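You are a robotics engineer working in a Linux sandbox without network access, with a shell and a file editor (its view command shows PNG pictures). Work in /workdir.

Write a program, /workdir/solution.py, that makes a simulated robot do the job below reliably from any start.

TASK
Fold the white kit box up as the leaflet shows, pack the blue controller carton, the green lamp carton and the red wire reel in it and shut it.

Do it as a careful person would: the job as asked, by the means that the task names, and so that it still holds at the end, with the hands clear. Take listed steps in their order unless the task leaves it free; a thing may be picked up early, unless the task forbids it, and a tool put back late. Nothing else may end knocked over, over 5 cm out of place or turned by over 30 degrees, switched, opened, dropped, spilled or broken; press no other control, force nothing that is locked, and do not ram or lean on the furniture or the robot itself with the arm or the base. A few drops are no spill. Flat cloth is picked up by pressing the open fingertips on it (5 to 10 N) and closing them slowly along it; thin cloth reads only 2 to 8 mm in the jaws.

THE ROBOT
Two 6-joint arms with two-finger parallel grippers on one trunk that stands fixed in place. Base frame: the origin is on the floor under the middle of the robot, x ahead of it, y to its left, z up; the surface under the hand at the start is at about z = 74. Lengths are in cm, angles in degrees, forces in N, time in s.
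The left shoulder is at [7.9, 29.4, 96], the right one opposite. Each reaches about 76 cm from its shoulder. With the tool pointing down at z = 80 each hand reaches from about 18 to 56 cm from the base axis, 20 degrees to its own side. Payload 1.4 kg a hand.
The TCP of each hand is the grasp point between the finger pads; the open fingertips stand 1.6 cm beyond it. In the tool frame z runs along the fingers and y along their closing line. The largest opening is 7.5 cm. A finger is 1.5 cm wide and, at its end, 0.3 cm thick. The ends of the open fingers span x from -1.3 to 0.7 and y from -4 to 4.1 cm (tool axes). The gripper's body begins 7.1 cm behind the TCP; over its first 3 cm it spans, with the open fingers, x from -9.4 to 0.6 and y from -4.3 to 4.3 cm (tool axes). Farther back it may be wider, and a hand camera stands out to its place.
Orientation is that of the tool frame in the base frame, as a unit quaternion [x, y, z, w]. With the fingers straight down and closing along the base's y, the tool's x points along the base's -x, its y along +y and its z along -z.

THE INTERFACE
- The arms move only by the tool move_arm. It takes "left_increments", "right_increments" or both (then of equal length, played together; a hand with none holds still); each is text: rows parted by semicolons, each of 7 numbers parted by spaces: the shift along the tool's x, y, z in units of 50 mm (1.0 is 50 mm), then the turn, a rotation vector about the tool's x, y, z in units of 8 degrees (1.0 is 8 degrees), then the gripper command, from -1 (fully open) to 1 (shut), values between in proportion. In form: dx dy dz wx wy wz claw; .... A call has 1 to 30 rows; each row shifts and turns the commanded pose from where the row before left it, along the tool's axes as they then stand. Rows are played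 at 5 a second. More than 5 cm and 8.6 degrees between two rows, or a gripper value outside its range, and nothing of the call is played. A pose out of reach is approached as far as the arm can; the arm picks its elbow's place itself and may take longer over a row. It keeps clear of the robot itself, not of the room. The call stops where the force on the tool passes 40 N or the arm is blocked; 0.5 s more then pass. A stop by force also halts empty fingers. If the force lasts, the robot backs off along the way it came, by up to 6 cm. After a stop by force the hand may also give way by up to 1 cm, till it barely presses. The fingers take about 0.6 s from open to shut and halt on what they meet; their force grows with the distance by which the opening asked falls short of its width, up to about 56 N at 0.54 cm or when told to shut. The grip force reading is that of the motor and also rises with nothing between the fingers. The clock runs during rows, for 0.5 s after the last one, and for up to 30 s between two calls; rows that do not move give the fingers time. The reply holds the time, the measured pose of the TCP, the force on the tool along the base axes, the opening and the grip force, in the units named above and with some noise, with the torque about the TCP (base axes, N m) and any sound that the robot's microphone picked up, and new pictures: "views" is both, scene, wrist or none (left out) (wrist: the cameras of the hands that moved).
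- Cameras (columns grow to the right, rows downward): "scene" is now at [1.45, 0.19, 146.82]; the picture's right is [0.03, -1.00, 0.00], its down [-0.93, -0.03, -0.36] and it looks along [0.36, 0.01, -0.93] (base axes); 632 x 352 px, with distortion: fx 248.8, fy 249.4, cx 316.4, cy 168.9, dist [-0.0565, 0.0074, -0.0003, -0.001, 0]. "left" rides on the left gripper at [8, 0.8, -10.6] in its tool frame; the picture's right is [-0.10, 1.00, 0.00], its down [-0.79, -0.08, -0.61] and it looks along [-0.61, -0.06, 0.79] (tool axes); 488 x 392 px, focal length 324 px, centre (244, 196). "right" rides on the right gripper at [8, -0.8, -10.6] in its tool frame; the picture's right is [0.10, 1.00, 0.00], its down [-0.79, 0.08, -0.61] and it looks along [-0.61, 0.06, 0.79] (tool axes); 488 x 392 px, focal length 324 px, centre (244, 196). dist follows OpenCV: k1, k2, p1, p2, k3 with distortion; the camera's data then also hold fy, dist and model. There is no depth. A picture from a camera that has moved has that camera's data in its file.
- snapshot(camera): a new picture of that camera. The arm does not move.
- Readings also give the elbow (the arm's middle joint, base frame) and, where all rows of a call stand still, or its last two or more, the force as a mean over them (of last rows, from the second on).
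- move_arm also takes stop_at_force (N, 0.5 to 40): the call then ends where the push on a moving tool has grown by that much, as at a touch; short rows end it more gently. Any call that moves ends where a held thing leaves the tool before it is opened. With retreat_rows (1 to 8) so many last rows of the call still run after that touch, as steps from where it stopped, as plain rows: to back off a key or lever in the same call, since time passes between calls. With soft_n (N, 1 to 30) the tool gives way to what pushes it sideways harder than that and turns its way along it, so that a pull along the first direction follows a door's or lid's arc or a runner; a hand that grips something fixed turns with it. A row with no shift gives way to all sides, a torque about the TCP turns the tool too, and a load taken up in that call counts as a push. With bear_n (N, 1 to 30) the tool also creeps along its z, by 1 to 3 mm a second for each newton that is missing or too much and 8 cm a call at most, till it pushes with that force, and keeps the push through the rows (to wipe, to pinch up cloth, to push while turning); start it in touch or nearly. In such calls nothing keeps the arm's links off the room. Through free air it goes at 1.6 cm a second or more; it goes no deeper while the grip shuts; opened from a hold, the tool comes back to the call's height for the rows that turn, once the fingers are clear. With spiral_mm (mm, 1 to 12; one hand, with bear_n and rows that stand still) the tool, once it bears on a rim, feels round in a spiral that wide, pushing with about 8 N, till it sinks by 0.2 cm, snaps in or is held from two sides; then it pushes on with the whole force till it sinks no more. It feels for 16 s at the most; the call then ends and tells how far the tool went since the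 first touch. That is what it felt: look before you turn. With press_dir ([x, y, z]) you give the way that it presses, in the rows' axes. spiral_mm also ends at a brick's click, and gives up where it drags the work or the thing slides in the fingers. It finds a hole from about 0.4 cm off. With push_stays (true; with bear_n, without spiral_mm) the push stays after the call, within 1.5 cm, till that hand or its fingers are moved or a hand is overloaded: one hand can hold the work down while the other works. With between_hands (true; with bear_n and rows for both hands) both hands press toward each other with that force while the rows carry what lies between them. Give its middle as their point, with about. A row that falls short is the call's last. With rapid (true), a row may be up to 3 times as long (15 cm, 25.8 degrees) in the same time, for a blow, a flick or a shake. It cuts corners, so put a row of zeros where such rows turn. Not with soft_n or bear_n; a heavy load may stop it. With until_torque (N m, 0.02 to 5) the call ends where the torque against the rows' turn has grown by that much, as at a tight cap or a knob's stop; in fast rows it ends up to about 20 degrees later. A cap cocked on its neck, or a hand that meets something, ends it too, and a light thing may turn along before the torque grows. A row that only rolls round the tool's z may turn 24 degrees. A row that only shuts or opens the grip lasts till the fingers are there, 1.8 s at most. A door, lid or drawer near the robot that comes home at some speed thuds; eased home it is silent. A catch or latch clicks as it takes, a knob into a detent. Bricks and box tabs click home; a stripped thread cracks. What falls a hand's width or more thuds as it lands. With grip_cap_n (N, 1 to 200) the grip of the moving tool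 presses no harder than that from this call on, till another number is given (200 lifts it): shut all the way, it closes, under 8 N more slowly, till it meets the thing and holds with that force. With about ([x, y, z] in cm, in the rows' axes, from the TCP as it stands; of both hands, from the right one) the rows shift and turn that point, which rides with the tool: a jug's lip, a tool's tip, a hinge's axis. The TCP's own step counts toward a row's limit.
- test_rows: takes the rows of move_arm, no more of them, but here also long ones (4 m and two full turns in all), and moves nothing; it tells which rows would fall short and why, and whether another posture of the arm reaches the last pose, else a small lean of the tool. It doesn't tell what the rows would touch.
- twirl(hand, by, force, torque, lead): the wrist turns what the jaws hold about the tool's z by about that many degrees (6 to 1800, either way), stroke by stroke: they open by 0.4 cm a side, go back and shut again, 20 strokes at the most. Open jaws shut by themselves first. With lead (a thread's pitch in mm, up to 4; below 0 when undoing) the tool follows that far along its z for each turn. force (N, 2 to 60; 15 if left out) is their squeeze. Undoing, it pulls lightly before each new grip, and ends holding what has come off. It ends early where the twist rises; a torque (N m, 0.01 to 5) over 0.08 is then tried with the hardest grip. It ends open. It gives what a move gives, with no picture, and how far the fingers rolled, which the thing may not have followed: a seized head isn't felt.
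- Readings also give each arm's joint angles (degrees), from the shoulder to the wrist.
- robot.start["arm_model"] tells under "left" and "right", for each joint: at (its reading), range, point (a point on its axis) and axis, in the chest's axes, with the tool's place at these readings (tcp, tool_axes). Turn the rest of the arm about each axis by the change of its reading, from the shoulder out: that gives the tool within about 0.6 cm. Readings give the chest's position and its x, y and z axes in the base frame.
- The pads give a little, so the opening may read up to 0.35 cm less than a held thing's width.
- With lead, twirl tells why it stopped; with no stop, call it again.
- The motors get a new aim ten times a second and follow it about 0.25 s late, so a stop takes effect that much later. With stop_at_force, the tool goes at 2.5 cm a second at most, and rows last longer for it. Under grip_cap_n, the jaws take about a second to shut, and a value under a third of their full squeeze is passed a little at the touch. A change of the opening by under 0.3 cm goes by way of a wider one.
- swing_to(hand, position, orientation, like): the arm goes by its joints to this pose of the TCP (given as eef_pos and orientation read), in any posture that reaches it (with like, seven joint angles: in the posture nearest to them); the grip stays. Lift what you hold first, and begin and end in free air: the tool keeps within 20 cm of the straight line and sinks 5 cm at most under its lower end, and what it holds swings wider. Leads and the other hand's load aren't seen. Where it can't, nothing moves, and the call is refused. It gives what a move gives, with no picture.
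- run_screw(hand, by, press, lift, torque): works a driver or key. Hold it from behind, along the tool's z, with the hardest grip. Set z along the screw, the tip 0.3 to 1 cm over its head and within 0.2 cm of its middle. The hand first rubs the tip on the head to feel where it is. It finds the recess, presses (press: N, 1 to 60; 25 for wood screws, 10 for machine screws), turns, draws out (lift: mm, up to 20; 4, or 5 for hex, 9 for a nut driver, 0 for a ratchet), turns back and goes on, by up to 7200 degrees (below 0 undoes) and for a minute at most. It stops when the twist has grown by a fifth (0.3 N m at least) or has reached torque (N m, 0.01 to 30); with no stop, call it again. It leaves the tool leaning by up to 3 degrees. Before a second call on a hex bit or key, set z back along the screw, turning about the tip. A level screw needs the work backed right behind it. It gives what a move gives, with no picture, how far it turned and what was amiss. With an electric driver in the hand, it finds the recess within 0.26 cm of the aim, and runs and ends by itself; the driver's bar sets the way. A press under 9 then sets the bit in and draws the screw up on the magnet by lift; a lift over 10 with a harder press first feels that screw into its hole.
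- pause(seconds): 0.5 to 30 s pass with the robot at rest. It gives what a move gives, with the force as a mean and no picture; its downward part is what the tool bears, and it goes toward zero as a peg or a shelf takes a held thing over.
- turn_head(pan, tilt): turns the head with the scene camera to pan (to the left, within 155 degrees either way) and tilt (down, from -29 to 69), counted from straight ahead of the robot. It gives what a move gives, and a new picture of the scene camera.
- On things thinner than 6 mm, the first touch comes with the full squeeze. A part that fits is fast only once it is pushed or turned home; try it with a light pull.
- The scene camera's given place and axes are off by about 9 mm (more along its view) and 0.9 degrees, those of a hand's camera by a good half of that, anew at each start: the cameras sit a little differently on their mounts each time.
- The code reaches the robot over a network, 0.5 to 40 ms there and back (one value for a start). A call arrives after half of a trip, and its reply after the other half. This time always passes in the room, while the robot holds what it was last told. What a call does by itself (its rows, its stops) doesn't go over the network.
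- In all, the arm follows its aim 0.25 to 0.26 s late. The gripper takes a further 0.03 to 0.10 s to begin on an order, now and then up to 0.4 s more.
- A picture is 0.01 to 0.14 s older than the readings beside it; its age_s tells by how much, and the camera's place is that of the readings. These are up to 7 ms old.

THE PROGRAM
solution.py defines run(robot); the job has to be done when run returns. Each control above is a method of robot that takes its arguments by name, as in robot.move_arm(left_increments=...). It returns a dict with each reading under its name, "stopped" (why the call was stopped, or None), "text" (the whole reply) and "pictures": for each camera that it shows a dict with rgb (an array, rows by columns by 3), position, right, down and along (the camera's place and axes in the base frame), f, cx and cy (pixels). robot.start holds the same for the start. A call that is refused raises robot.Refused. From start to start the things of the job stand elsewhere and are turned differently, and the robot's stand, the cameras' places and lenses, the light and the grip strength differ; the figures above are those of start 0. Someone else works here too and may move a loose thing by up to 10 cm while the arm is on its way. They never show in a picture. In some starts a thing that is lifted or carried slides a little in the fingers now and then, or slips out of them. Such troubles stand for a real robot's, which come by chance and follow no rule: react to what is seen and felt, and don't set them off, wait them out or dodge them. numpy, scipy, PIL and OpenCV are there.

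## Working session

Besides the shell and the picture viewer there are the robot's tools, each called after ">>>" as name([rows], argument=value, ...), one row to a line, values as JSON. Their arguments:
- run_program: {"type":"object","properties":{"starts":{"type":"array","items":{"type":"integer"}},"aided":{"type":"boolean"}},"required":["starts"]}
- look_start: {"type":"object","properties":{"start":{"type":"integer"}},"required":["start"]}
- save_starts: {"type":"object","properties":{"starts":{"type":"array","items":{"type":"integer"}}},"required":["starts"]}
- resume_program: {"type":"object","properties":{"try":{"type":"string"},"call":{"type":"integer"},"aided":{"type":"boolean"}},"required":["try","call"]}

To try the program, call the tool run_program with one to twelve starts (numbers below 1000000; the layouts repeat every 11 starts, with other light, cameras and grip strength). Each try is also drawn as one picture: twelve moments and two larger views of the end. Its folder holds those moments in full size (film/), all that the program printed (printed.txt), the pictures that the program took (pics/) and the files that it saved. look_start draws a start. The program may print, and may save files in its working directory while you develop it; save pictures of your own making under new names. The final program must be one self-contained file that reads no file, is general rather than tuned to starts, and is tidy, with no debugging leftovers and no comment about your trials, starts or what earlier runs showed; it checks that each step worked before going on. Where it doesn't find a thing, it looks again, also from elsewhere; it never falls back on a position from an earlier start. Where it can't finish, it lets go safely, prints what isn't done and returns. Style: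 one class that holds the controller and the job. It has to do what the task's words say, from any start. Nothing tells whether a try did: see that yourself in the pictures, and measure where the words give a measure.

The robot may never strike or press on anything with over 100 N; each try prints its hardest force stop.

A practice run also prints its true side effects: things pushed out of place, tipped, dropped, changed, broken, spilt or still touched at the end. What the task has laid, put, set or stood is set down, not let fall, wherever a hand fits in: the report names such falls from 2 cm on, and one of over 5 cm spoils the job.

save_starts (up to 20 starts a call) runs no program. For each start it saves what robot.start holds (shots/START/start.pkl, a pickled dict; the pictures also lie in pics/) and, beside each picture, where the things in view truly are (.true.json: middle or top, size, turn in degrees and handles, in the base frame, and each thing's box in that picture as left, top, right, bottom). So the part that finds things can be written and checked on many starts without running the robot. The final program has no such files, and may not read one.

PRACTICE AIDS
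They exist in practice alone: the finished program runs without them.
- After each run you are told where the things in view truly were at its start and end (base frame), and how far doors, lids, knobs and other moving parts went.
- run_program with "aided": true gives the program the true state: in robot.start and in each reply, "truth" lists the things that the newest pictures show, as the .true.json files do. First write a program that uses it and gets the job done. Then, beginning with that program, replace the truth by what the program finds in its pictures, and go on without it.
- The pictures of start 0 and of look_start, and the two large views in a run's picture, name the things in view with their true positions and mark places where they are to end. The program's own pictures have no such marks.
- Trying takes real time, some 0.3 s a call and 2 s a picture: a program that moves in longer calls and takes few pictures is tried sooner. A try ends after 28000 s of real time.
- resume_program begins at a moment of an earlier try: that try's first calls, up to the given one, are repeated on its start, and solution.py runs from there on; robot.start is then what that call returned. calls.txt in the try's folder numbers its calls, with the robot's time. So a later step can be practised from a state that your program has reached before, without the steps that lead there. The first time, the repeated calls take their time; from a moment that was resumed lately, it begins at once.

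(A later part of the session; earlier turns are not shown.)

```bash
cd /workdir; for d in runs/049*; do echo $d; cat $d/log.txt | cut -c1-200; done
```

```text
runs/049_start2
3 survey box [ 37.6   6.3 -93.9] err [ 0.4 -0.8  0.1]  edge 20.0 leaflet 70.5
34 calibrated box [ 37.8   6.8 -94. ] err [ 0.6 -0.3 -0. ]  14 tips [2, 2] 50s [ 0.7 -0.1  0.1 -4.2  1.4 -1.7] [-1.2  0.7  0.2 -0.7 -2.7 -0.3]
35 item blue s [23.3 28.4 27.5] err [ 0.9 -0.1 -3.5]
35 item gree s [ 22.  -29.1  75. ] err [ 0.6 -0.5 -1. ]
35 item red  s [ 55.  -27.4   0. ] err [ 0.5 -0.4  0. ]
36 item gree s [ 22.  -29.1  75. ] err [ 0.6 -0.5 -1. ]
37   ! right hand out of reach, approached as far as the arm can: row 17 (row 17: the arm would meet the robot's body; short by 3.0 cm and 0.0 degrees)
37 TROUBLE a hand was stopped on its way: out of reach ['park', 'pick', 'draw_in', 'travel']
37 prepare r[ 36.7 -13.    6.7] F[-1  2  0] w0.0  box [37.2, 7.1, 74.1] -94.0 0
42 item gree s [ 22.  -29.1  73.4] err [ 0.6 -0.5 -2.6]
51 item gree s [ 28.1 -29.1  73.7] err [ 0.7 -0.4 -1.3]
53 item gree r [ 27.8 -28.9  74.5] err [ 0.4 -0.2 -0.5]
62 item gree r [ 32.7 -38.2   1.3] err [-0.1 -0.5 -0.7]
64 item blue s [23.3 28.4 27.5] err [ 0.9 -0.1 -3.5]
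66 item blue l [23.2 28.5 29. ] err [ 0.8 -0.  -2. ]
75 item blue l [32.9 37.6  1.6] err [ 0.7 -0.1 -0.4]
77 item red  s [ 55.1 -27.4   0. ] err [ 0.6 -0.4  0. ]
79 item red  r [ 55.  -27.4   0. ] err [ 0.5 -0.4  0. ]
88 item red  r [ 42.5 -38.1   0. ] err [-0.1 -0.5  0. ]
90 look  0.85 box [ 37.9   6.8 -94. ] err [ 0.7 -0.3 -0. ] 
98 look  0.79 box [ 36.3   1.6 -89.8] err [ 0.6 -0.3 -0.8] 
105 look  0.79 box [ 36.1   0.9 -89.5] err [ 0.6 -0.3 -0.5] 
136 calibrated box [ 36.1   1.  -89.6] err [ 0.6 -0.2 -0.6]  15 tips [2, 2] 55s [ 0.8  0.6 -0.3 -4.3  1.6 -1.7] [-1.   1.   0.1 -0.7 -3.   0.1]
137 MARK 1 make room clock 272.4 real 209
runs/049_start7
3 survey box [  49.8   -3.4 -179.4] err [ 0.8 -0.3 -1.4]  edge 21.5 leaflet 76.0
34 calibrated box [  49.2   -3.4 -179. ] err [ 0.2 -0.3 -1. ]  15 tips [2, 2] 48s [-0.   0.1  0.6  1.5 -1.3 -0.2] [-0.2 -0.8  0.9 -2.2  0.1 -1.3]
35 item blue s [34.6 21.8 63.1] err [ 0.6 -0.2  5.1]
35 item gree s [ 30.6 -11.2  63.6] err [ 0.1 -0.2  2.6]
35 item red  s [ 38.  -33.2   0. ] err [-0.3  0.   0. ]
36 item red  s [ 38.2 -33.2   0. ] err [-0.1  0.   0. ]
38 item red  r [ 38.5 -33.4   0. ] err [ 0.2 -0.2  0. ]
46 item red  r [ 31.8 -37.7   0. ] err [-0.3 -0.1  0. ]
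48 item blue s [34.6 21.8 63.1] err [ 0.6 -0.2  5.1]
50 item blue l [34.3 21.7 57.7] err [ 0.3 -0.3 -0.3]
58 item blue l [32.2 38.   0.9] err [-0.  -0.2 -0.1]
60 item gree s [ 30.6 -11.2  63.5] err [ 0.1 -0.2  2.5]
62 item gree r [ 30.6 -11.4  60.5] err [ 0.1 -0.4 -0.5]
71 item gree r [ 41.4 -40.9  -0.6] err [ 0.2 -0.1 -1.6]
73 look  0.84 box [  49.2   -3.4 -179. ] err [ 0.2 -0.3 -1. ] 
80 look  0.79 box [  38.     0.5 -176.7] err [ 0.3 -0.2 -0.7] 
92 look  0.84 box [  36.9   -0.1 -154. ] err [ 0.3 -0.2 -0. ] 
103 look  0.88 box [  36.7   -0.2 -137.7] err [ 0.4 -0.2 -0.7] 
115 look  0.84 box [  36.5   -0.2 -106.1] err [ 0.4 -0.2 -0.1] 
125 look  0.83 box [  36.4   -0.3 -101.6] err [ 0.3 -0.2 -0.6] LS=-4(-0)
137 look  0.84 box [  36.5   -0.3 -100.2] err [ 0.4 -0.2 -0.2] LS=-4(-0)
148 look  0.82 box [ 36.1  -0.2 -98.6] err [ 0.3 -0.2 -0.6] LS=-5(-0)
158 look  0.81 box [ 36.2  -0.2 -97.6] err [ 0.4 -0.2 -0.6] LS=-5(-0)
168 look  0.83 box [ 36.3  -0.3 -97.1] err [ 0.4 -0.2 -0.1] LS=-6(-0)
176 TROUBLE the blank cannot be lined up ['line_up']
176 prepare  box [35.9, 0.0, 74.1] -96.0 0
179 look  0.83 box [ 36.2  -0.2 -96.6] err [ 0.3 -0.2 -0.6] LS=-6(0)
188 look  0.82 box [ 36.1  -0.2 -96.1] err [ 0.3 -0.2 -0.1] LS=-6(-0)
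198 look  0.81 box [ 36.1  -0.1 -95.8] err [ 0.4 -0.2 -0.8] RS=-3(0) LS=-6(-0)
207 look  0.80 box [ 36.   -0.1 -95.3] err [ 0.3 -0.2 -0.3] RS=-4(0) LS=-6(0)
216 look  0.79 box [ 36.   -0.1 -95. ] err [ 0.3 -0.2 -1. ] RS=-4(0) LS=-6(0)
225 look  0.78 box [ 36.   -0.1 -94.7] err [ 0.4 -0.2 -0.7] RS=-5(-0) LS=-6(-0)
234 look  0.79 box [ 36.   -0.1 -94.6] err [ 0.3 -0.2 -0.6] RS=-5(-0) LS=-6(0)
243 look  0.80 box [ 36.1  -0.1 -94.4] err [ 0.4 -0.2 -0.4] RS=-5(-0) LS=-6(-0)
252 look  0.78 box [ 36.   -0.1 -94.3] err [ 0.4 -0.2 -0.3] RS=-5(0) LS=-6(-0)
261 look  0.77 box [ 36.   -0.1 -94.2] err [ 0.4 -0.2 -0.2] RS=-5(-0) LS=-6(-0)
269 TROUBLE the blank cannot be lined up ['line_up']
269 prepare  box [35.6, 0.1, 74.1] -94.0 0
272 look  0.78 box [ 36.   -0.1 -94.1] err [ 0.4 -0.2 -0.1] RS=-6(-0) LS=-6(-0)
281 look  0.79 box [ 35.9  -0.1 -94. ] err [ 0.4 -0.2 -1. ] RS=-6(0) LS=-6(-0)
312 calibrated box [ 35.9  -0.2 -93.9] err [ 0.4 -0.3 -0.9] RS=-6(0) LS=-6(-0) 12 tips [2, 2] 52s [ 0.3  0.5  0.1  2.2 -1.8  0.1] [-0.1  1.   0.4 -2.6  0.5 -1. ]
313 MARK 1 make room clock 541.2 real 427
runs/049_start9
3 survey box [ 52.9  -9.3 -26. ] err [0.1 0.1 0. ]  edge 20.5 leaflet 76.0
34 calibrated box [ 52.7  -9.3 -26.3] err [-0.1  0.1 -0.3]  14 tips [2, 2] 51s [ 0.5  0.3 -0.4 -0.8  2.1  1. ] [ 0.6 -0.2  0.3  1.   0.2 -1.6]
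35 item blue s [ 35.3  11.3 -43.6] err [-0.   0.1 -1.6]
35 item gree s [ 34.2   0.2 -12.8] err [ 0.   0.1 -0.8]
35 item red  s [ 30.1 -31.    0. ] err [-0.1 -0.   0. ]
36 item red  s [ 30.1 -31.    0. ] err [-0.1 -0.   0. ]
38 item red  r [ 61.7 -42.    0. ] err [ 31.5 -11.    0. ]
43 TROUBLE the right hand finds nothing to press on ['park', 'pick', 'draw_in', 'press']
43 prepare r[ 21.3 -25.7   0.4] F[-5  0  0] w0.0  box [52.8, -9.4, 74.1] -26.0 0
48 item red  s [ 30.1 -31.    0. ] err [-0.1 -0.   0. ]
50 item red  r [ 42.6 -11.8   0. ] err [12.4 19.2  0. ]
52 item red  r [35.6 -1.1  0. ] err [ 5.4 29.9  0. ]
54 item red  r [30.  22.4  0. ] err [-0.2 53.4  0. ]
57 item red  l [63.8 16.2  0. ] err [33.6 47.2  0. ]
62 TROUBLE the left hand finds nothing to press on ['park', 'pick', 'draw_in', 'press']
62 prepare l[-2.6 27.5  0.3] F[-6 -2  6] w0.0  box [52.8, -9.4, 74.2] -26.0 0
67 item red  s [ 30.1 -31.    0. ] err [-0.1 -0.   0. ]
69 item red  r [ 62.3 -42.2   0. ] err [ 32.1 -11.2   0. ]
74 TROUBLE the right hand finds nothing to press on ['park', 'pick', 'draw_in', 'press']
74 prepare r[ 21.9 -25.5   0.4] F[-7 -1  1] w0.0  box [52.7, -9.4, 74.1] -26.0 0
79 item red  s [ 30.1 -31.    0. ] err [-0.1 -0.   0. ]
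81 item red  r [ 42.6 -11.8   0. ] err [12.4 19.2  0. ]
83 item red  r [44.3 12.   0. ] err [14.1 43.   0. ]
86 item red  l [ 46.6 -12.8   0. ] err [16.4 18.2  0. ]
89 item red  r [49.3 10.2  0. ] err [19.1 41.2  0. ]
92 item red  l [63.4  1.2  0. ] err [33.2 32.2  0. ]
92 TROUBLE the red wire reel cannot be taken ['park', 'pick']
92 prepare l[-12.   15.8   6.2] F[0 0 1] w7.5  box [52.7, -9.4, 74.1] -26.0 0
92 FAILED ^^^^^^^^^^
  File "/workdir/dev/harness.py", line 61, in persist
    return super().persist(logged,*a,**kw)
           ~~~~~~~~~~~~~~~^^^^^^^^^^^^^^^^
  File "/workdir/dev/box.py", line 517, in persist
    return action(*arguments)
  File "/workdir/dev/harness.py", line 56, in logged
    try: return action(*a)
                ~~~~~~^^^^
  File "/workdir/dev/box.py", line 1020, in park
    hand, (p, R) = self.pick(name, lambda grasps: self.parking_place(name, grasps))
                   ~~~~~~~~~^^^^^^^^^^^^^^^^^^^^^^^^^^^^^^^^^^^^^^^^^^^^^^^^^^^^^^^
  File "/workdir/dev/box.py", line 982, in pick
    raise Trouble(f'the {name} cannot be taken')
box.Trouble: the red wire reel cannot be taken
```

```bash
cd /workdir && ls && ls src dev && wc -l src/*.py dev/*.py
```

```text
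dev
pics
runs
shots
solution.py
src
start0
tmp
dev:
__pycache__
box.py
build.py
cal1.py
cal2.py
cal3.py
cal4.py
cal5.py
dry.py
harness.py
lib.py
mech.py
offline.py
sheet.py
t1.py
t2.py
vis.py

src:
a_head.py
b_motion.py
c_vision.py
d_items.py
y_job.py
   321 src/a_head.py
   224 src/b_motion.py
   362 src/c_vision.py
   164 src/d_items.py
    26 src/y_job.py
  1097 dev/box.py
     2 dev/build.py
    24 dev/cal1.py
    28 dev/cal2.py
    53 dev/cal3.py
    26 dev/cal4.py
    17 dev/cal5.py
     8 dev/dry.py
    73 dev/harness.py
   173 dev/lib.py
   324 dev/mech.py
    14 dev/offline.py
    22 dev/sheet.py
    17 dev/t1.py
    15 dev/t2.py
   144 dev/vis.py
  3134 total
Robot plate edge x~16.6 (with margin), top z~83; check is in the READING frame. Fingers (open) must stay x>17, camera x>13. Near items: press-drag outward first.
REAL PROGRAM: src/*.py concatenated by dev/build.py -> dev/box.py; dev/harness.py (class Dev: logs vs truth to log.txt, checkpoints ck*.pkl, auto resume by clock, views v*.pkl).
```

```bash
cd /workdir && cat src/a_head.py
```

```text
"""Fold the white kit box, pack the two cartons and the reel, and shut the lid.

Lengths are in cm, angles in degrees, forces in N. A pose is the place of the point between the
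fingertips together with the tool's axes. The box frame has its origin on the table under the
middle of the floor, x toward the right side and y toward the lid.
"""
from types import SimpleNamespace

import cv2
import numpy as np
from scipy.ndimage import map_coordinates
from scipy.optimize import least_squares
from scipy.spatial.transform import Rotation

X, Y, Z = np.eye(3)
TABLE = 74.0
STAND = 17.2  # the grippers stay ahead of this x, clear of the robot's own stand

HANDS = ('left', 'right')
SIDE = {'left': 1, 'right': -1}
OTHER = {'left': 'right', 'right': 'left'}
JOINTS = [0, 1, 3, 4, 5, 6]  # the readings that belong to real joints
STIFFNESS = np.array([300, 210, 210, 15, 15.5, 10.5])  # N m / rad
TIP = 1.6  # from the TCP to the fingertips
OPEN = 7.5
# Likely size of an arm's errors: joint offsets, place and turn of its base and of its camera.
ARM_ERRORS = np.repeat([2.0, 0.9, 1.0, 0.5, 0.4], [6, 3, 3, 3, 3])
HEAD_ERRORS = np.repeat([0.8, 0.6], 3)

CARD = 0.3
SLOT = (2.9, 6.55, -6.12, -5.67)  # the floor's slots: x from, x to (on both sides), y from, y to
BLUE, GREEN, REEL = 'blue controller carton', 'green lamp carton', 'red wire reel'
ITEMS = {BLUE: (7.6, 5.2), GREEN: (7.0, 3.8), REEL: (4.8, 4.8)}
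ITEM_HEIGHT = 1.8


class Trouble(Exception):
    """A step cannot be carried out."""


def vec(*values):
    return np.array(values, float)


def norm(v):
    return np.linalg.norm(v)


def unit(v):
    return np.asarray(v, float) / norm(v)


def sin(angle):
    return np.sin(np.radians(angle))


def cos(angle):
    return np.cos(np.radians(angle))


def wrap(angle):
    return (angle + 180) % 360 - 180


def heading(v):
    return np.degrees(np.arctan2(v[1], v[0]))


def level(angle):
    """The horizontal direction with this heading."""
    return vec(cos(angle), sin(angle), 0)


def raised(out, angle):
    """The horizontal direction `out`, lifted by an angle."""
    return cos(angle) * out + sin(angle) * Z


def turn(axis, angle):
    x, y, z = unit(axis)
    skew = np.array([[0, -z, y], [z, 0, -x], [-y, x, 0]])
    return np.eye(3) + sin(angle) * skew + (1 - cos(angle)) * skew @ skew


def to_rotvec(R):
    return np.degrees(Rotation.from_matrix(R).as_rotvec())


def from_rotvec(w):
    return turn(w, norm(w)) if np.any(w) else np.eye(3)


def tool(camera, toward=X, lean=0):
    """Axes of a tool that points down, its camera on one side, its wrist leaning one way."""
    x = level(heading(camera))
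    return turn(np.cross(Z, toward), lean) @ np.stack([x, np.cross(x, Z), -Z], 1)


def forward(arm, q):
    """Pose of an arm at these joint angles, with a point and the axis of each joint."""
    R, t, points, axes = np.eye(3), np.zeros(3), [], []
    for point, axis, angle in zip(arm.point, arm.axis, q - arm.at):
        points.append(R @ point + t)
        axes.append(R @ axis)
        step = turn(axis, angle)
        t = t + R @ (point - step @ point)
        R = R @ step
    return R @ arm.tip + t, R @ arm.axes, np.array(points), np.array(axes)


def jacobian(tip, points, axes):
    return np.vstack([np.cross(axes, tip - points).T, axes.T])


def inverse(arm, p, R, q):
    """Joint angles near q that give this pose, or None."""
    weight = np.repeat([1.0, 20.0], 3)
    last = np.inf
    for _ in range(40):
        tip, axes, *joints = forward(arm, q)
        miss = np.r_[p - tip, np.radians(to_rotvec(R @ axes.T))] * weight
        if norm(miss) < 0.01 or abs(last - norm(miss)) < 0.01 * norm(miss):
            break
        last = norm(miss)
        J = jacobian(tip, *joints) * weight[:, None]
        step = np.degrees(np.linalg.solve(J.T @ J + 0.3 * np.eye(6), J.T @ miss))
        q = np.clip(q + step * min(1, 20 / abs(step).max()), arm.low, arm.high)
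    return q if norm(miss) < 0.1 else None


def with_errors(arm, errors):
    """The arm as it really is, given its errors in the order of ARM_ERRORS."""
    R, base = from_rotvec(errors[9:12]), arm.point[0]
    shift = base + errors[6:9] - R @ base
    return SimpleNamespace(
        at=arm.at - errors[:6], low=arm.low, high=arm.high, point=arm.point @ R.T + shift,
        axis=arm.axis @ R.T, tip=R @ arm.tip + shift, axes=R @ arm.axes,
        eye=arm.eye + errors[12:15], eye_axes=from_rotvec(errors[15:18]) @ arm.eye_axes)


def camera_of(picture):
    axes = np.array([picture['right'], picture['down'], picture['along']]).T
    lens = np.array([[picture['f'], 0, picture['cx'] - 0.5],
                     [0, picture.get('fy', picture['f']), picture['cy'] - 0.5], [0, 0, 1]])
    return SimpleNamespace(
        rgb=np.asarray(picture['rgb'], np.float32), p=vec(*picture['position']), lens=lens,
        R=Rotation.from_matrix(axes).as_matrix(), dist=vec(*picture.get('dist', [0] * 5)))


def placed(view, p, R):
    return SimpleNamespace(**{**vars(view), 'p': p, 'R': R})


def nudged(view, change):
    return placed(view, view.p + change[:3], from_rotvec(change[3:]) @ view.R)


def project(view, points):
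    local = (points - view.p) @ view.R
    x, y = np.moveaxis(local[..., :2] / np.maximum(local[..., 2:], 0.5), -1, 0)
    k1, k2, p1, p2, k3 = view.dist
    r2 = np.minimum(x * x + y * y, 3)
    k = 1 + r2 * (k1 + r2 * (k2 + r2 * k3))
    bent = np.stack([x * k + 2 * p1 * x * y + p2 * (r2 + 2 * x * x),
                     y * k + 2 * p2 * x * y + p1 * (r2 + 2 * y * y)], -1)
    return bent * np.diag(view.lens)[:2] + view.lens[:2, 2]


def rays(view, pixels):
    """Directions through these pixels, one unit long along the camera's axis."""
    flat = cv2.undistortPoints(np.asarray(pixels, float).reshape(-1, 1, 2), view.lens, view.dist)
    return np.c_[flat[:, 0], np.ones(len(flat))] @ view.R.T


def on_plane(view, pixels, z):
    d = rays(view, pixels)
    return view.p + d * (z - view.p[2]) / np.minimum(d[:, 2:], -0.01)


def grid(x0, x1, y0, y1, z, step):
    x, y = np.meshgrid(np.arange(x0, x1, step), np.arange(y0, y1, step), indexing='ij')
    return np.stack([x, y, np.full_like(x, z)], -1)


def resample(view, image, points, border=0):
    pixels = project(view, points).astype(np.float32)
    return cv2.remap(image, pixels, None, cv2.INTER_LINEAR, borderValue=border)


def blank_panels():
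    """Each panel of the flat blank: parent, a point of its crease, its way out, its outline."""
    def whole(*half):
        return list(half) + [(-x, y) for x, y in half[::-1]]

    def ear(way, end):
        return [(x, way * y) for x, y in
                ((8.95, 6.3), (13.6, 6.3), (13.6, 10.15), (12.6, end), (8.95, end))]

    panels = {
        'floor': (None, None, None, whole((8.65, -6.65), (8.65, 6.65))),
        'front wall': ('floor', -6.65 * Y, -Y, whole((8.78, -6.65), (8.78, -11.75))),
        'wall top': ('front wall', -11.75 * Y, -Y, whole((8.35, -11.75), (8.35, -12.45))),
        'inner wall': ('wall top', -12.45 * Y, -Y, whole((8.35, -12.45), (8.1, -17.3))),
        'back wall': ('floor', 6.65 * Y, Y, whole((8.65, 6.65), (8.65, 11.75))),
        'lid': ('back wall', 11.75 * Y, Y, whole((8.25, 11.75), (8.25, 24))),
        'flap': ('lid', 24 * Y, Y, whole((7.68, 24), (6.52, 28.2)))}
    right_half = {
        'side': ('floor', 8.65 * X, X, [(8.65, -6.3), (13.8, -6.3), (13.8, 6.3), (8.65, 6.3)]),
        'front ear': ('side', -6.3 * Y, -Y, ear(-1, 12.25)),
        'back ear': ('side', 6.3 * Y, Y, ear(1, 12.1)),
        'wing': ('lid', 8.25 * X, X, [(8.25, 12.3), (9.1, 12.5), (9.9, 13.07), (10.9, 14.2),
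                                      (11.95, 15.95), (12.5, 17.05), (12.5, 21.6), (8.25, 23.25)]),
        'tab': ('inner wall', -17.3 * Y, -Y,
                [(3.05, -17.3), (6.47, -17.3), (6.4, -17.6), (3.12, -17.6)])}
    for side, flip in (('right ', vec(1, 1, 1)), ('left ', vec(-1, 1, 1))):
        for name, (parent, crease, out, outline) in right_half.items():
            parent = side + parent if parent == 'side' else parent
            panels[side + name] = (parent, crease * flip, out * flip, outline * flip[:2])
    return panels


def blank_edges(panels):
    """The bounding planes of each panel, and points along all edges of both its faces."""
    x0, x1, y0, y1 = SLOT
    slots = [vec((s * x0, y0), (s * x1, y0), (s * x1, y1), (s * x0, y1)) for s in (1, -1)]
    planes, samples = [], []
    for index, (parent, _, _, outline) in enumerate(panels.values()):
        corners = np.array(outline)
        normals = np.array([unit((y, -x, 0)) for x, y in np.roll(corners, -1, 0) - corners])
        normals *= np.sign(((corners - corners.mean(0)) * normals[:, :2]).sum(1))[:, None]
        planes.append((np.vstack([normals, Z, -Z]),
                       np.r_[(corners * normals[:, :2]).sum(1), CARD / 2, CARD / 2]))
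        for loop in [corners] + ([] if parent else slots):
            for a, b in zip(loop, np.roll(loop, -1, 0)):
                count = max(1, int(norm(b - a) / 0.35))
                samples += [(index, *(a + (b - a) * (k + 0.5) / count), z, *unit(b - a), 0)
                            for k in range(count) for z in (CARD / 2, -CARD / 2)]
    samples = np.array(samples)
    return planes, samples[:, 0].astype(int), samples[:, 1:4], samples[:, 4:]


PANELS = blank_panels()
NAMES = list(PANELS)
CREASES = [name for name in NAMES if name != 'floor' and not name.endswith('tab')]
PLANES, EDGE_PANEL, EDGE_POINT, EDGE_WAY = blank_edges(PANELS)


def panel_frames(box, bend):
    """Rotations and shifts that take the flat panels to a box at (x, y, yaw) with these bends."""
    frames = {'floor': (turn(Z, box[2]), vec(box[0], box[1], TABLE + CARD / 2))}
    for name in NAMES[1:]:
        parent, crease, out, _ = PANELS[name]
        R, t = frames[parent]
        step = turn((out[1], -out[0], 0), bend.get(name, 0))
        frames[name] = R @ step, t + R @ (crease - step @ crease)
    return tuple(np.array(part) for part in zip(*frames.values()))


def edge_points(frames, which, ahead=0.0):
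    panel, flat = EDGE_PANEL[which], EDGE_POINT[which] + ahead * EDGE_WAY[which]
    return np.einsum('nij,nj->ni', frames[0][panel], flat) + frames[1][panel]


def cast(frames, origin, directions):
    """How far each ray goes till it meets the box, and whether it meets a white face there."""
    depth, white = np.full(len(directions), 1e4), np.zeros(len(directions), bool)
    for index, (R, t, (normals, offsets)) in enumerate(zip(*frames, PLANES)):
        start, way = (origin - t) @ R, directions @ R
        slope = way @ normals.T + 1e-12
        reach = (offsets - normals @ start) / slope
        entries = np.where(slope < 0, reach, -1e4)
        entry = entries.max(1)
        hit = (entry < np.where(slope > 0, reach, 1e4).min(1)) & (entry < depth) & (entry > 0)
        face = entries.argmax(1) >= len(offsets) - 2
        if index == 0:
            x, y, _ = (start + entry[:, None] * way).T
            face &= ~((SLOT[0] < abs(x)) & (abs(x) < SLOT[1]) & (SLOT[2] < y) & (y < SLOT[3]))
        depth[hit], white[hit] = entry[hit], face[hit]
    return depth, white


def visible_edges(frames, view, which):
    """Those edge points where the view should show white ending, their pixels and normals."""
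    points = edge_points(frames, which)
    pixels, depth = project(view, points), (points - view.p) @ view.R[:, 2]
    keep = (depth > 3) & (pixels > 4).all(1) & (pixels < vec(*view.mask.shape[::-1]) - 5).all(1)
    keep[keep] = view.mask[pixels[keep, 1].astype(int), pixels[keep, 0].astype(int)] == 0
    which, pixels, depth = which[keep], pixels[keep], depth[keep]
    if not len(which):
        return which, pixels, pixels
    way = project(view, edge_points(frames, which, 0.05)) - pixels
    normals = way[:, ::-1] * [1, -1] / (np.linalg.norm(way, axis=1, keepdims=True) + 1e-9)
    probes = pixels + vec(0.2, 1.3, -0.2, -1.3)[:, None, None] * normals
    far, white = (part.reshape(4, -1) for part in cast(frames, view.p, rays(view, probes)))
    keep = (white[0] == white[1]) & (white[2] == white[3]) & (white[0] != white[2])
    keep &= abs(np.minimum(far[0], far[2]) - depth) < 0.5
    normals[white[0]] *= -1
    return which[keep], pixels[keep], normals[keep]


def find_edges(view, pixels, normals, reach):
    """How far along each normal white really ends, in pixels, and how clearly (0 to 1)."""
    steps = np.arange(-np.ceil(reach) - 2, np.ceil(reach) + 2.1, 0.5)
    line = pixels[:, None] + steps[:, None] * normals[:, None]
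    aside = 1.5 * normals[:, None, ::-1] * [1, -1]
    profile = np.mean([map_coordinates(view.white, (line + k * aside).T[::-1], order=1,
                                       mode='nearest').T for k in (-1, 0, 1)], 0)
    inside, outside, drop = profile[:, :-8], profile[:, 8:], profile[:, 2:-6] - profile[:, 6:-2]
    steps, line, rows = steps[4:-4], line[:, 4:-4], np.arange(len(pixels))
    contrast = np.clip((inside - outside) / (abs(inside) + abs(outside) + 8), 0, 1)
    score = contrast ** 2 * np.sqrt(np.maximum(drop, 0)) * np.exp(-0.5 * (steps / reach) ** 2)
    score *= map_coordinates(view.mask, line.T[::-1], order=0, cval=1).T == 0
    best = np.clip(score.argmax(1), 1, len(steps) - 2)
    for _ in range(3):
        climb = np.argmax([drop[rows, best + k] + 1e-6 * (k == 0) for k in (-1, 0, 1)], 0) - 1
        best = np.clip(best + climb, 1, len(steps) - 2)
    a, b, c = (drop[rows, best + k] for k in (-1, 0, 1))
    shift = steps[best] + 0.25 * np.clip((c - a) / np.maximum(2 * b - a - c, 1e-3), -1, 1)
    return shift, np.where(score.max(1) > 0.3, contrast[rows, best], 0)
```

```bash
cd /workdir && cat src/b_motion.py
```

```text
class KitBoxPacker:
    """Controller of both arms and all cameras, and the steps of the job."""

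    def __init__(self, robot):
        self.robot = robot
        self.read = dict(robot.start)
        self.nominal = {hand: self.read_arm(hand) for hand in HANDS}
        self.arm = dict(self.nominal)
        self.head = np.zeros(6)
        self.q, self.sent = {}, {}
        for hand in HANDS:
            self.resync(hand)
        self.jaws = {hand: OPEN for hand in HANDS}
        self.heard = ''
        self.colours, self.tips, self.sightings = {}, {}, []
        self.box = None
        self.bend = {name: 0.0 for name in CREASES}
        self.items = {}
        self.table_edge = self.leaflet = None

    # ---------------------------------------------------------------- the arms

    def read_arm(self, hand):
        model, chest = self.read['arm_model'][hand], vec(*self.read['chest position'])
        axes = Rotation.from_matrix(np.array(model['tool_axes']).T).as_matrix()
        low, high = np.array(model['range'])[JOINTS].T
        (p, R), camera = self.reading(hand), camera_of(self.read['pictures'][hand])
        return SimpleNamespace(
            at=np.array(model['at'])[JOINTS], low=low + 1, high=high - 1,
            point=np.array(model['point'])[JOINTS] + chest,
            axis=np.array([unit(model['axis'][j]) for j in JOINTS]),
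            tip=model['tcp'] + chest + TIP * axes[:, 2], axes=axes,
            eye=(camera.p - p) @ R, eye_axes=R.T @ camera.R)

    def call(self, control, **arguments):
        reply = getattr(self.robot, control)(**arguments)
        self.read.update(reply)
        self.heard += ''.join(row for row in reply['text'].split('\n') if row.startswith('heard'))
        return reply

    def reading(self, hand):
        R = Rotation.from_quat(self.read[hand + '_orientation']).as_matrix()
        return self.read[hand + '_eef_pos'] + TIP * R[:, 2], R

    def joints(self, hand):
        return np.array(self.read[hand + '_joint angles'])[JOINTS]

    def force(self, hand):
        return vec(*self.read[hand + '_ft_force'])

    def width(self, hand):
        return self.read[hand + '_width']

    def pose(self, hand):
        """Where the hand really is."""
        return forward(self.arm[hand], self.joints(hand))[:2]

    def aim(self, hand):
        """Where the hand has been told to be."""
        return forward(self.arm[hand], self.q[hand])[:2]

    def resync(self, hand):
        """Count further rows from where the hand is, as the robot does after a stop."""
        self.q[hand], self.sent[hand] = self.joints(hand), self.reading(hand)

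    def solve(self, hand, p, R):
        """Joint angles for a pose, with the elbow up, or None."""
        azimuth = heading(p - self.arm[hand].point[0])
        roll = SIDE[hand] * wrap(heading(R[:, 0]) - azimuth - 180)
        if abs(roll) > 135:
            return None
        return inverse(self.arm[hand], p, R, vec(-SIDE[hand] * azimuth, 40, 80, 45, 90, roll))

    def reachable(self, hand, poses, opening=0.0):
        """How many of these poses the hand can take one after the other, clear of the stand."""
        corners = np.array([(x, way * (opening / 2 + y), z) for way in (1, -1) for x, y, z in
                            ((0.6, 0.3, 0), (0.6, 2.6, -8.7), (-9.4, 2.6, -8.7), (7.5, 0, -12))])
        q = None
        for count, (p, R, *_) in enumerate(poses):
            q = self.solve(hand, p, R) if q is None else inverse(self.arm[hand], p, R, q)
            if q is None or abs(q[5]) > 113:
                return count
            if p[0] < STAND + 14 and any(tip[0] + (corners @ axes[0]).min() < STAND for tip, axes in
                                         ((p, R), forward(self.nominal[hand], q)[:2])):
                return count
        return len(poses)

    def plan(self, hand, path, step=3.5, angle=7.5, after=None):
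        """Joint angles and jaw openings, row by row, through poses (p, R) or (p, R, opening)."""
        q, jaws = after or (self.q[hand], self.jaws[hand])
        (p, R), plan = forward(self.arm[hand], q)[:2], []
        for to, axes, *opening in path:
            jaws = opening[0] if opening else jaws
            swing = to_rotvec(R.T @ axes)
            count = int(max(1, np.ceil(norm(to - p) / step), np.ceil(norm(swing) / angle)))
            for part in np.arange(1, count + 1) / count:
                q = inverse(self.arm[hand], p + (to - p) * part, R @ from_rotvec(swing * part), q)
                if q is None:
                    raise Trouble(f'the {hand} hand cannot reach {to.round(1)}')
                plan.append((q, jaws))
            p, R = to, axes
        return plan

    def play(self, plans, wait=0, **options):
        """Send the planned rows. Tells whether all of them were played."""
        count = max(map(len, plans.values())) + wait
        for first in range(0, count, 30):
            texts = {}
            for hand, plan in plans.items():
                rows = []
                for index in range(first, min(first + 30, count)):
                    self.q[hand], self.jaws[hand] = plan[min(index, len(plan) - 1)]
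                    (p, R), (to, axes) = self.sent[hand], forward(self.nominal[hand], self.q[hand])[:2]
                    shift = (to - TIP * axes[:, 2] - p + TIP * R[:, 2]) @ R
                    claw = np.clip(1 - 2 * self.jaws[hand] / OPEN, -1, 1)
                    rows.append(' '.join(f'{value:.5f}' for value in
                                         (*shift / 5, *to_rotvec(R.T @ axes) / 8, claw)))
                    self.sent[hand] = to, axes
                texts[hand + '_increments'] = ';'.join(rows)
            reply = self.call('move_arm', **texts, **options)
            if reply['stopped'] or 'out of reach' in reply['text']:
                for hand in HANDS if reply['stopped'] else plans:
                    self.resync(hand)
                return False
        return True

    def move(self, paths, step=3.5, angle=7.5, **options):
        plans = {hand: self.plan(hand, path, step, angle) for hand, path in paths.items()}
        return self.play(plans, **options)

    def go(self, hand, *path, **options):
        """Take one hand through these poses; a stop on the way is trouble."""
        if not self.move({hand: path}, **options):
            raise Trouble(f'the {hand} hand was stopped: {self.read["stopped"] or "out of reach"}')

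    def grip(self, hand, opening, force=200):
        self.go(hand, (*self.aim(hand), opening), wait=1 if opening else 5, grip_cap_n=force)

    def settle(self, hand, p, R):
        """Go to a pose in free air and make up for what friction leaves the hand short of it."""
        self.go(hand, (p, R), wait=1)
        miss = p - self.pose(hand)[0]
        if norm(miss) > 0.2:
            self.go(hand, (p + 0.8 * miss * min(1, 1 / norm(miss)), R), wait=1)

    def route(self, hand, p, R, opening, height):
        """Plan the way up to this height above the table, across by the joints, and down."""
        def above(point, x=0):
            return vec(max(x, point[0]), point[1], max(TABLE + height, point[2]))

        start, axes = self.aim(hand)
        plan = self.plan(hand, [(above(start), axes), (above(start, STAND + 11), axes)])
        first, last = plan[-1][0], self.solve(hand, above(p, STAND + 11), R)
        if last is None:
            raise Trouble(f'the {hand} hand cannot reach {above(p).round(1)}')
        poses = [forward(self.arm[hand], q)[:2] for q in np.linspace(first, last, 13)]
        pace = max(max(norm(b[0] - a[0]) / 4, norm(to_rotvec(a[1].T @ b[1])) / 7.5)
                   for a, b in zip(poses, poses[1:]))
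        for q in np.linspace(first, last, int(12 * pace) + 2)[1:]:
            tip, axes = forward(self.arm[hand], q)[:2]
            lifted = inverse(self.arm[hand], above(tip), axes, q)
            plan.append((q if lifted is None else lifted, opening))
        return plan + self.plan(hand, [(above(p), R), (p, R)], after=plan[-1])

    def travel(self, goals, height=10, **options):
        """Take each hand to its goal (p, R, opening), over everything on the table."""
        plans = {hand: self.route(hand, *goal, height) for hand, goal in goals.items()}
        if not self.play(plans, wait=1, **options):
            raise Trouble(f'a hand was stopped on its way: {self.read["stopped"] or "out of reach"}')

    def home(self, hand):
        return vec(32, 32 * SIDE[hand], TABLE + 17), tool(-X), self.jaws[hand]

    def retire(self, *hands):
        self.travel({hand: self.home(hand) for hand in hands}, grip_cap_n=200)

    def back_off(self):
        """Let go of the box, draw both hands out the way they point, and take them aside."""
        for hand in sorted(HANDS, key=lambda hand: -self.pose(hand)[0][2]):
            self.resync(hand)
            p, R = self.pose(hand)
            if p[2] < TABLE + 13:
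                opening = min(OPEN, self.width(hand) + 1.5 * (self.width(hand) > self.jaws[hand] + 0.1))
                self.move({hand: [(p + 0.3 * Z, R, opening)]}, wait=3)
                for length in (8, 5, 3):
                    if self.reachable(hand, [(p - length * R[:, 2], R)]):
                        self.move({hand: [(p - length * R[:, 2], R)]}, step=1.5)
                        break
        for hand in sorted(HANDS, key=lambda hand: -SIDE[hand] * self.pose(hand)[0][1]):
            self.retire(hand)

    def persist(self, action, *arguments, tries=4):
        """Do a step; after trouble, back off and begin it again with a new look."""
        for left in reversed(range(tries)):
            try:
                return action(*arguments)
            except Trouble:
                if not left:
                    raise
                self.back_off()

    def pushing(self, hand, p, R, force, contact=None):
        """The pose to ask for so that the soft arm, held back at (p, R), pushes with this force."""
        q = inverse(self.arm[hand], p, R, self.q[hand])
        if q is None:
            raise Trouble(f'the {hand} hand cannot reach {p.round(1)}')
        _, _, *joints = forward(self.arm[hand], q)
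        torques = jacobian(p if contact is None else contact, *joints)[:3].T @ force / 100
        return forward(self.arm[hand], q + np.degrees(torques / STIFFNESS))[:2]

    def press(self, hand, p, R, force, contact=None):
        """Press down on a surface at p. Returns the push that has to be asked for to get that."""
        self.go(hand, (p, R), step=0.7)
        asked = 0
        for _ in range(5):
            missing = force - self.force(hand)[2]
            if abs(missing) < 2.5:
                break
            asked += 0.7 * missing
            self.go(hand, self.pushing(hand, p, R, -asked * Z, contact), step=0.5)
            if self.pose(hand)[0][2] < p[2] - 1.3:
                raise Trouble(f'the {hand} hand finds nothing to press on')
        return asked
```

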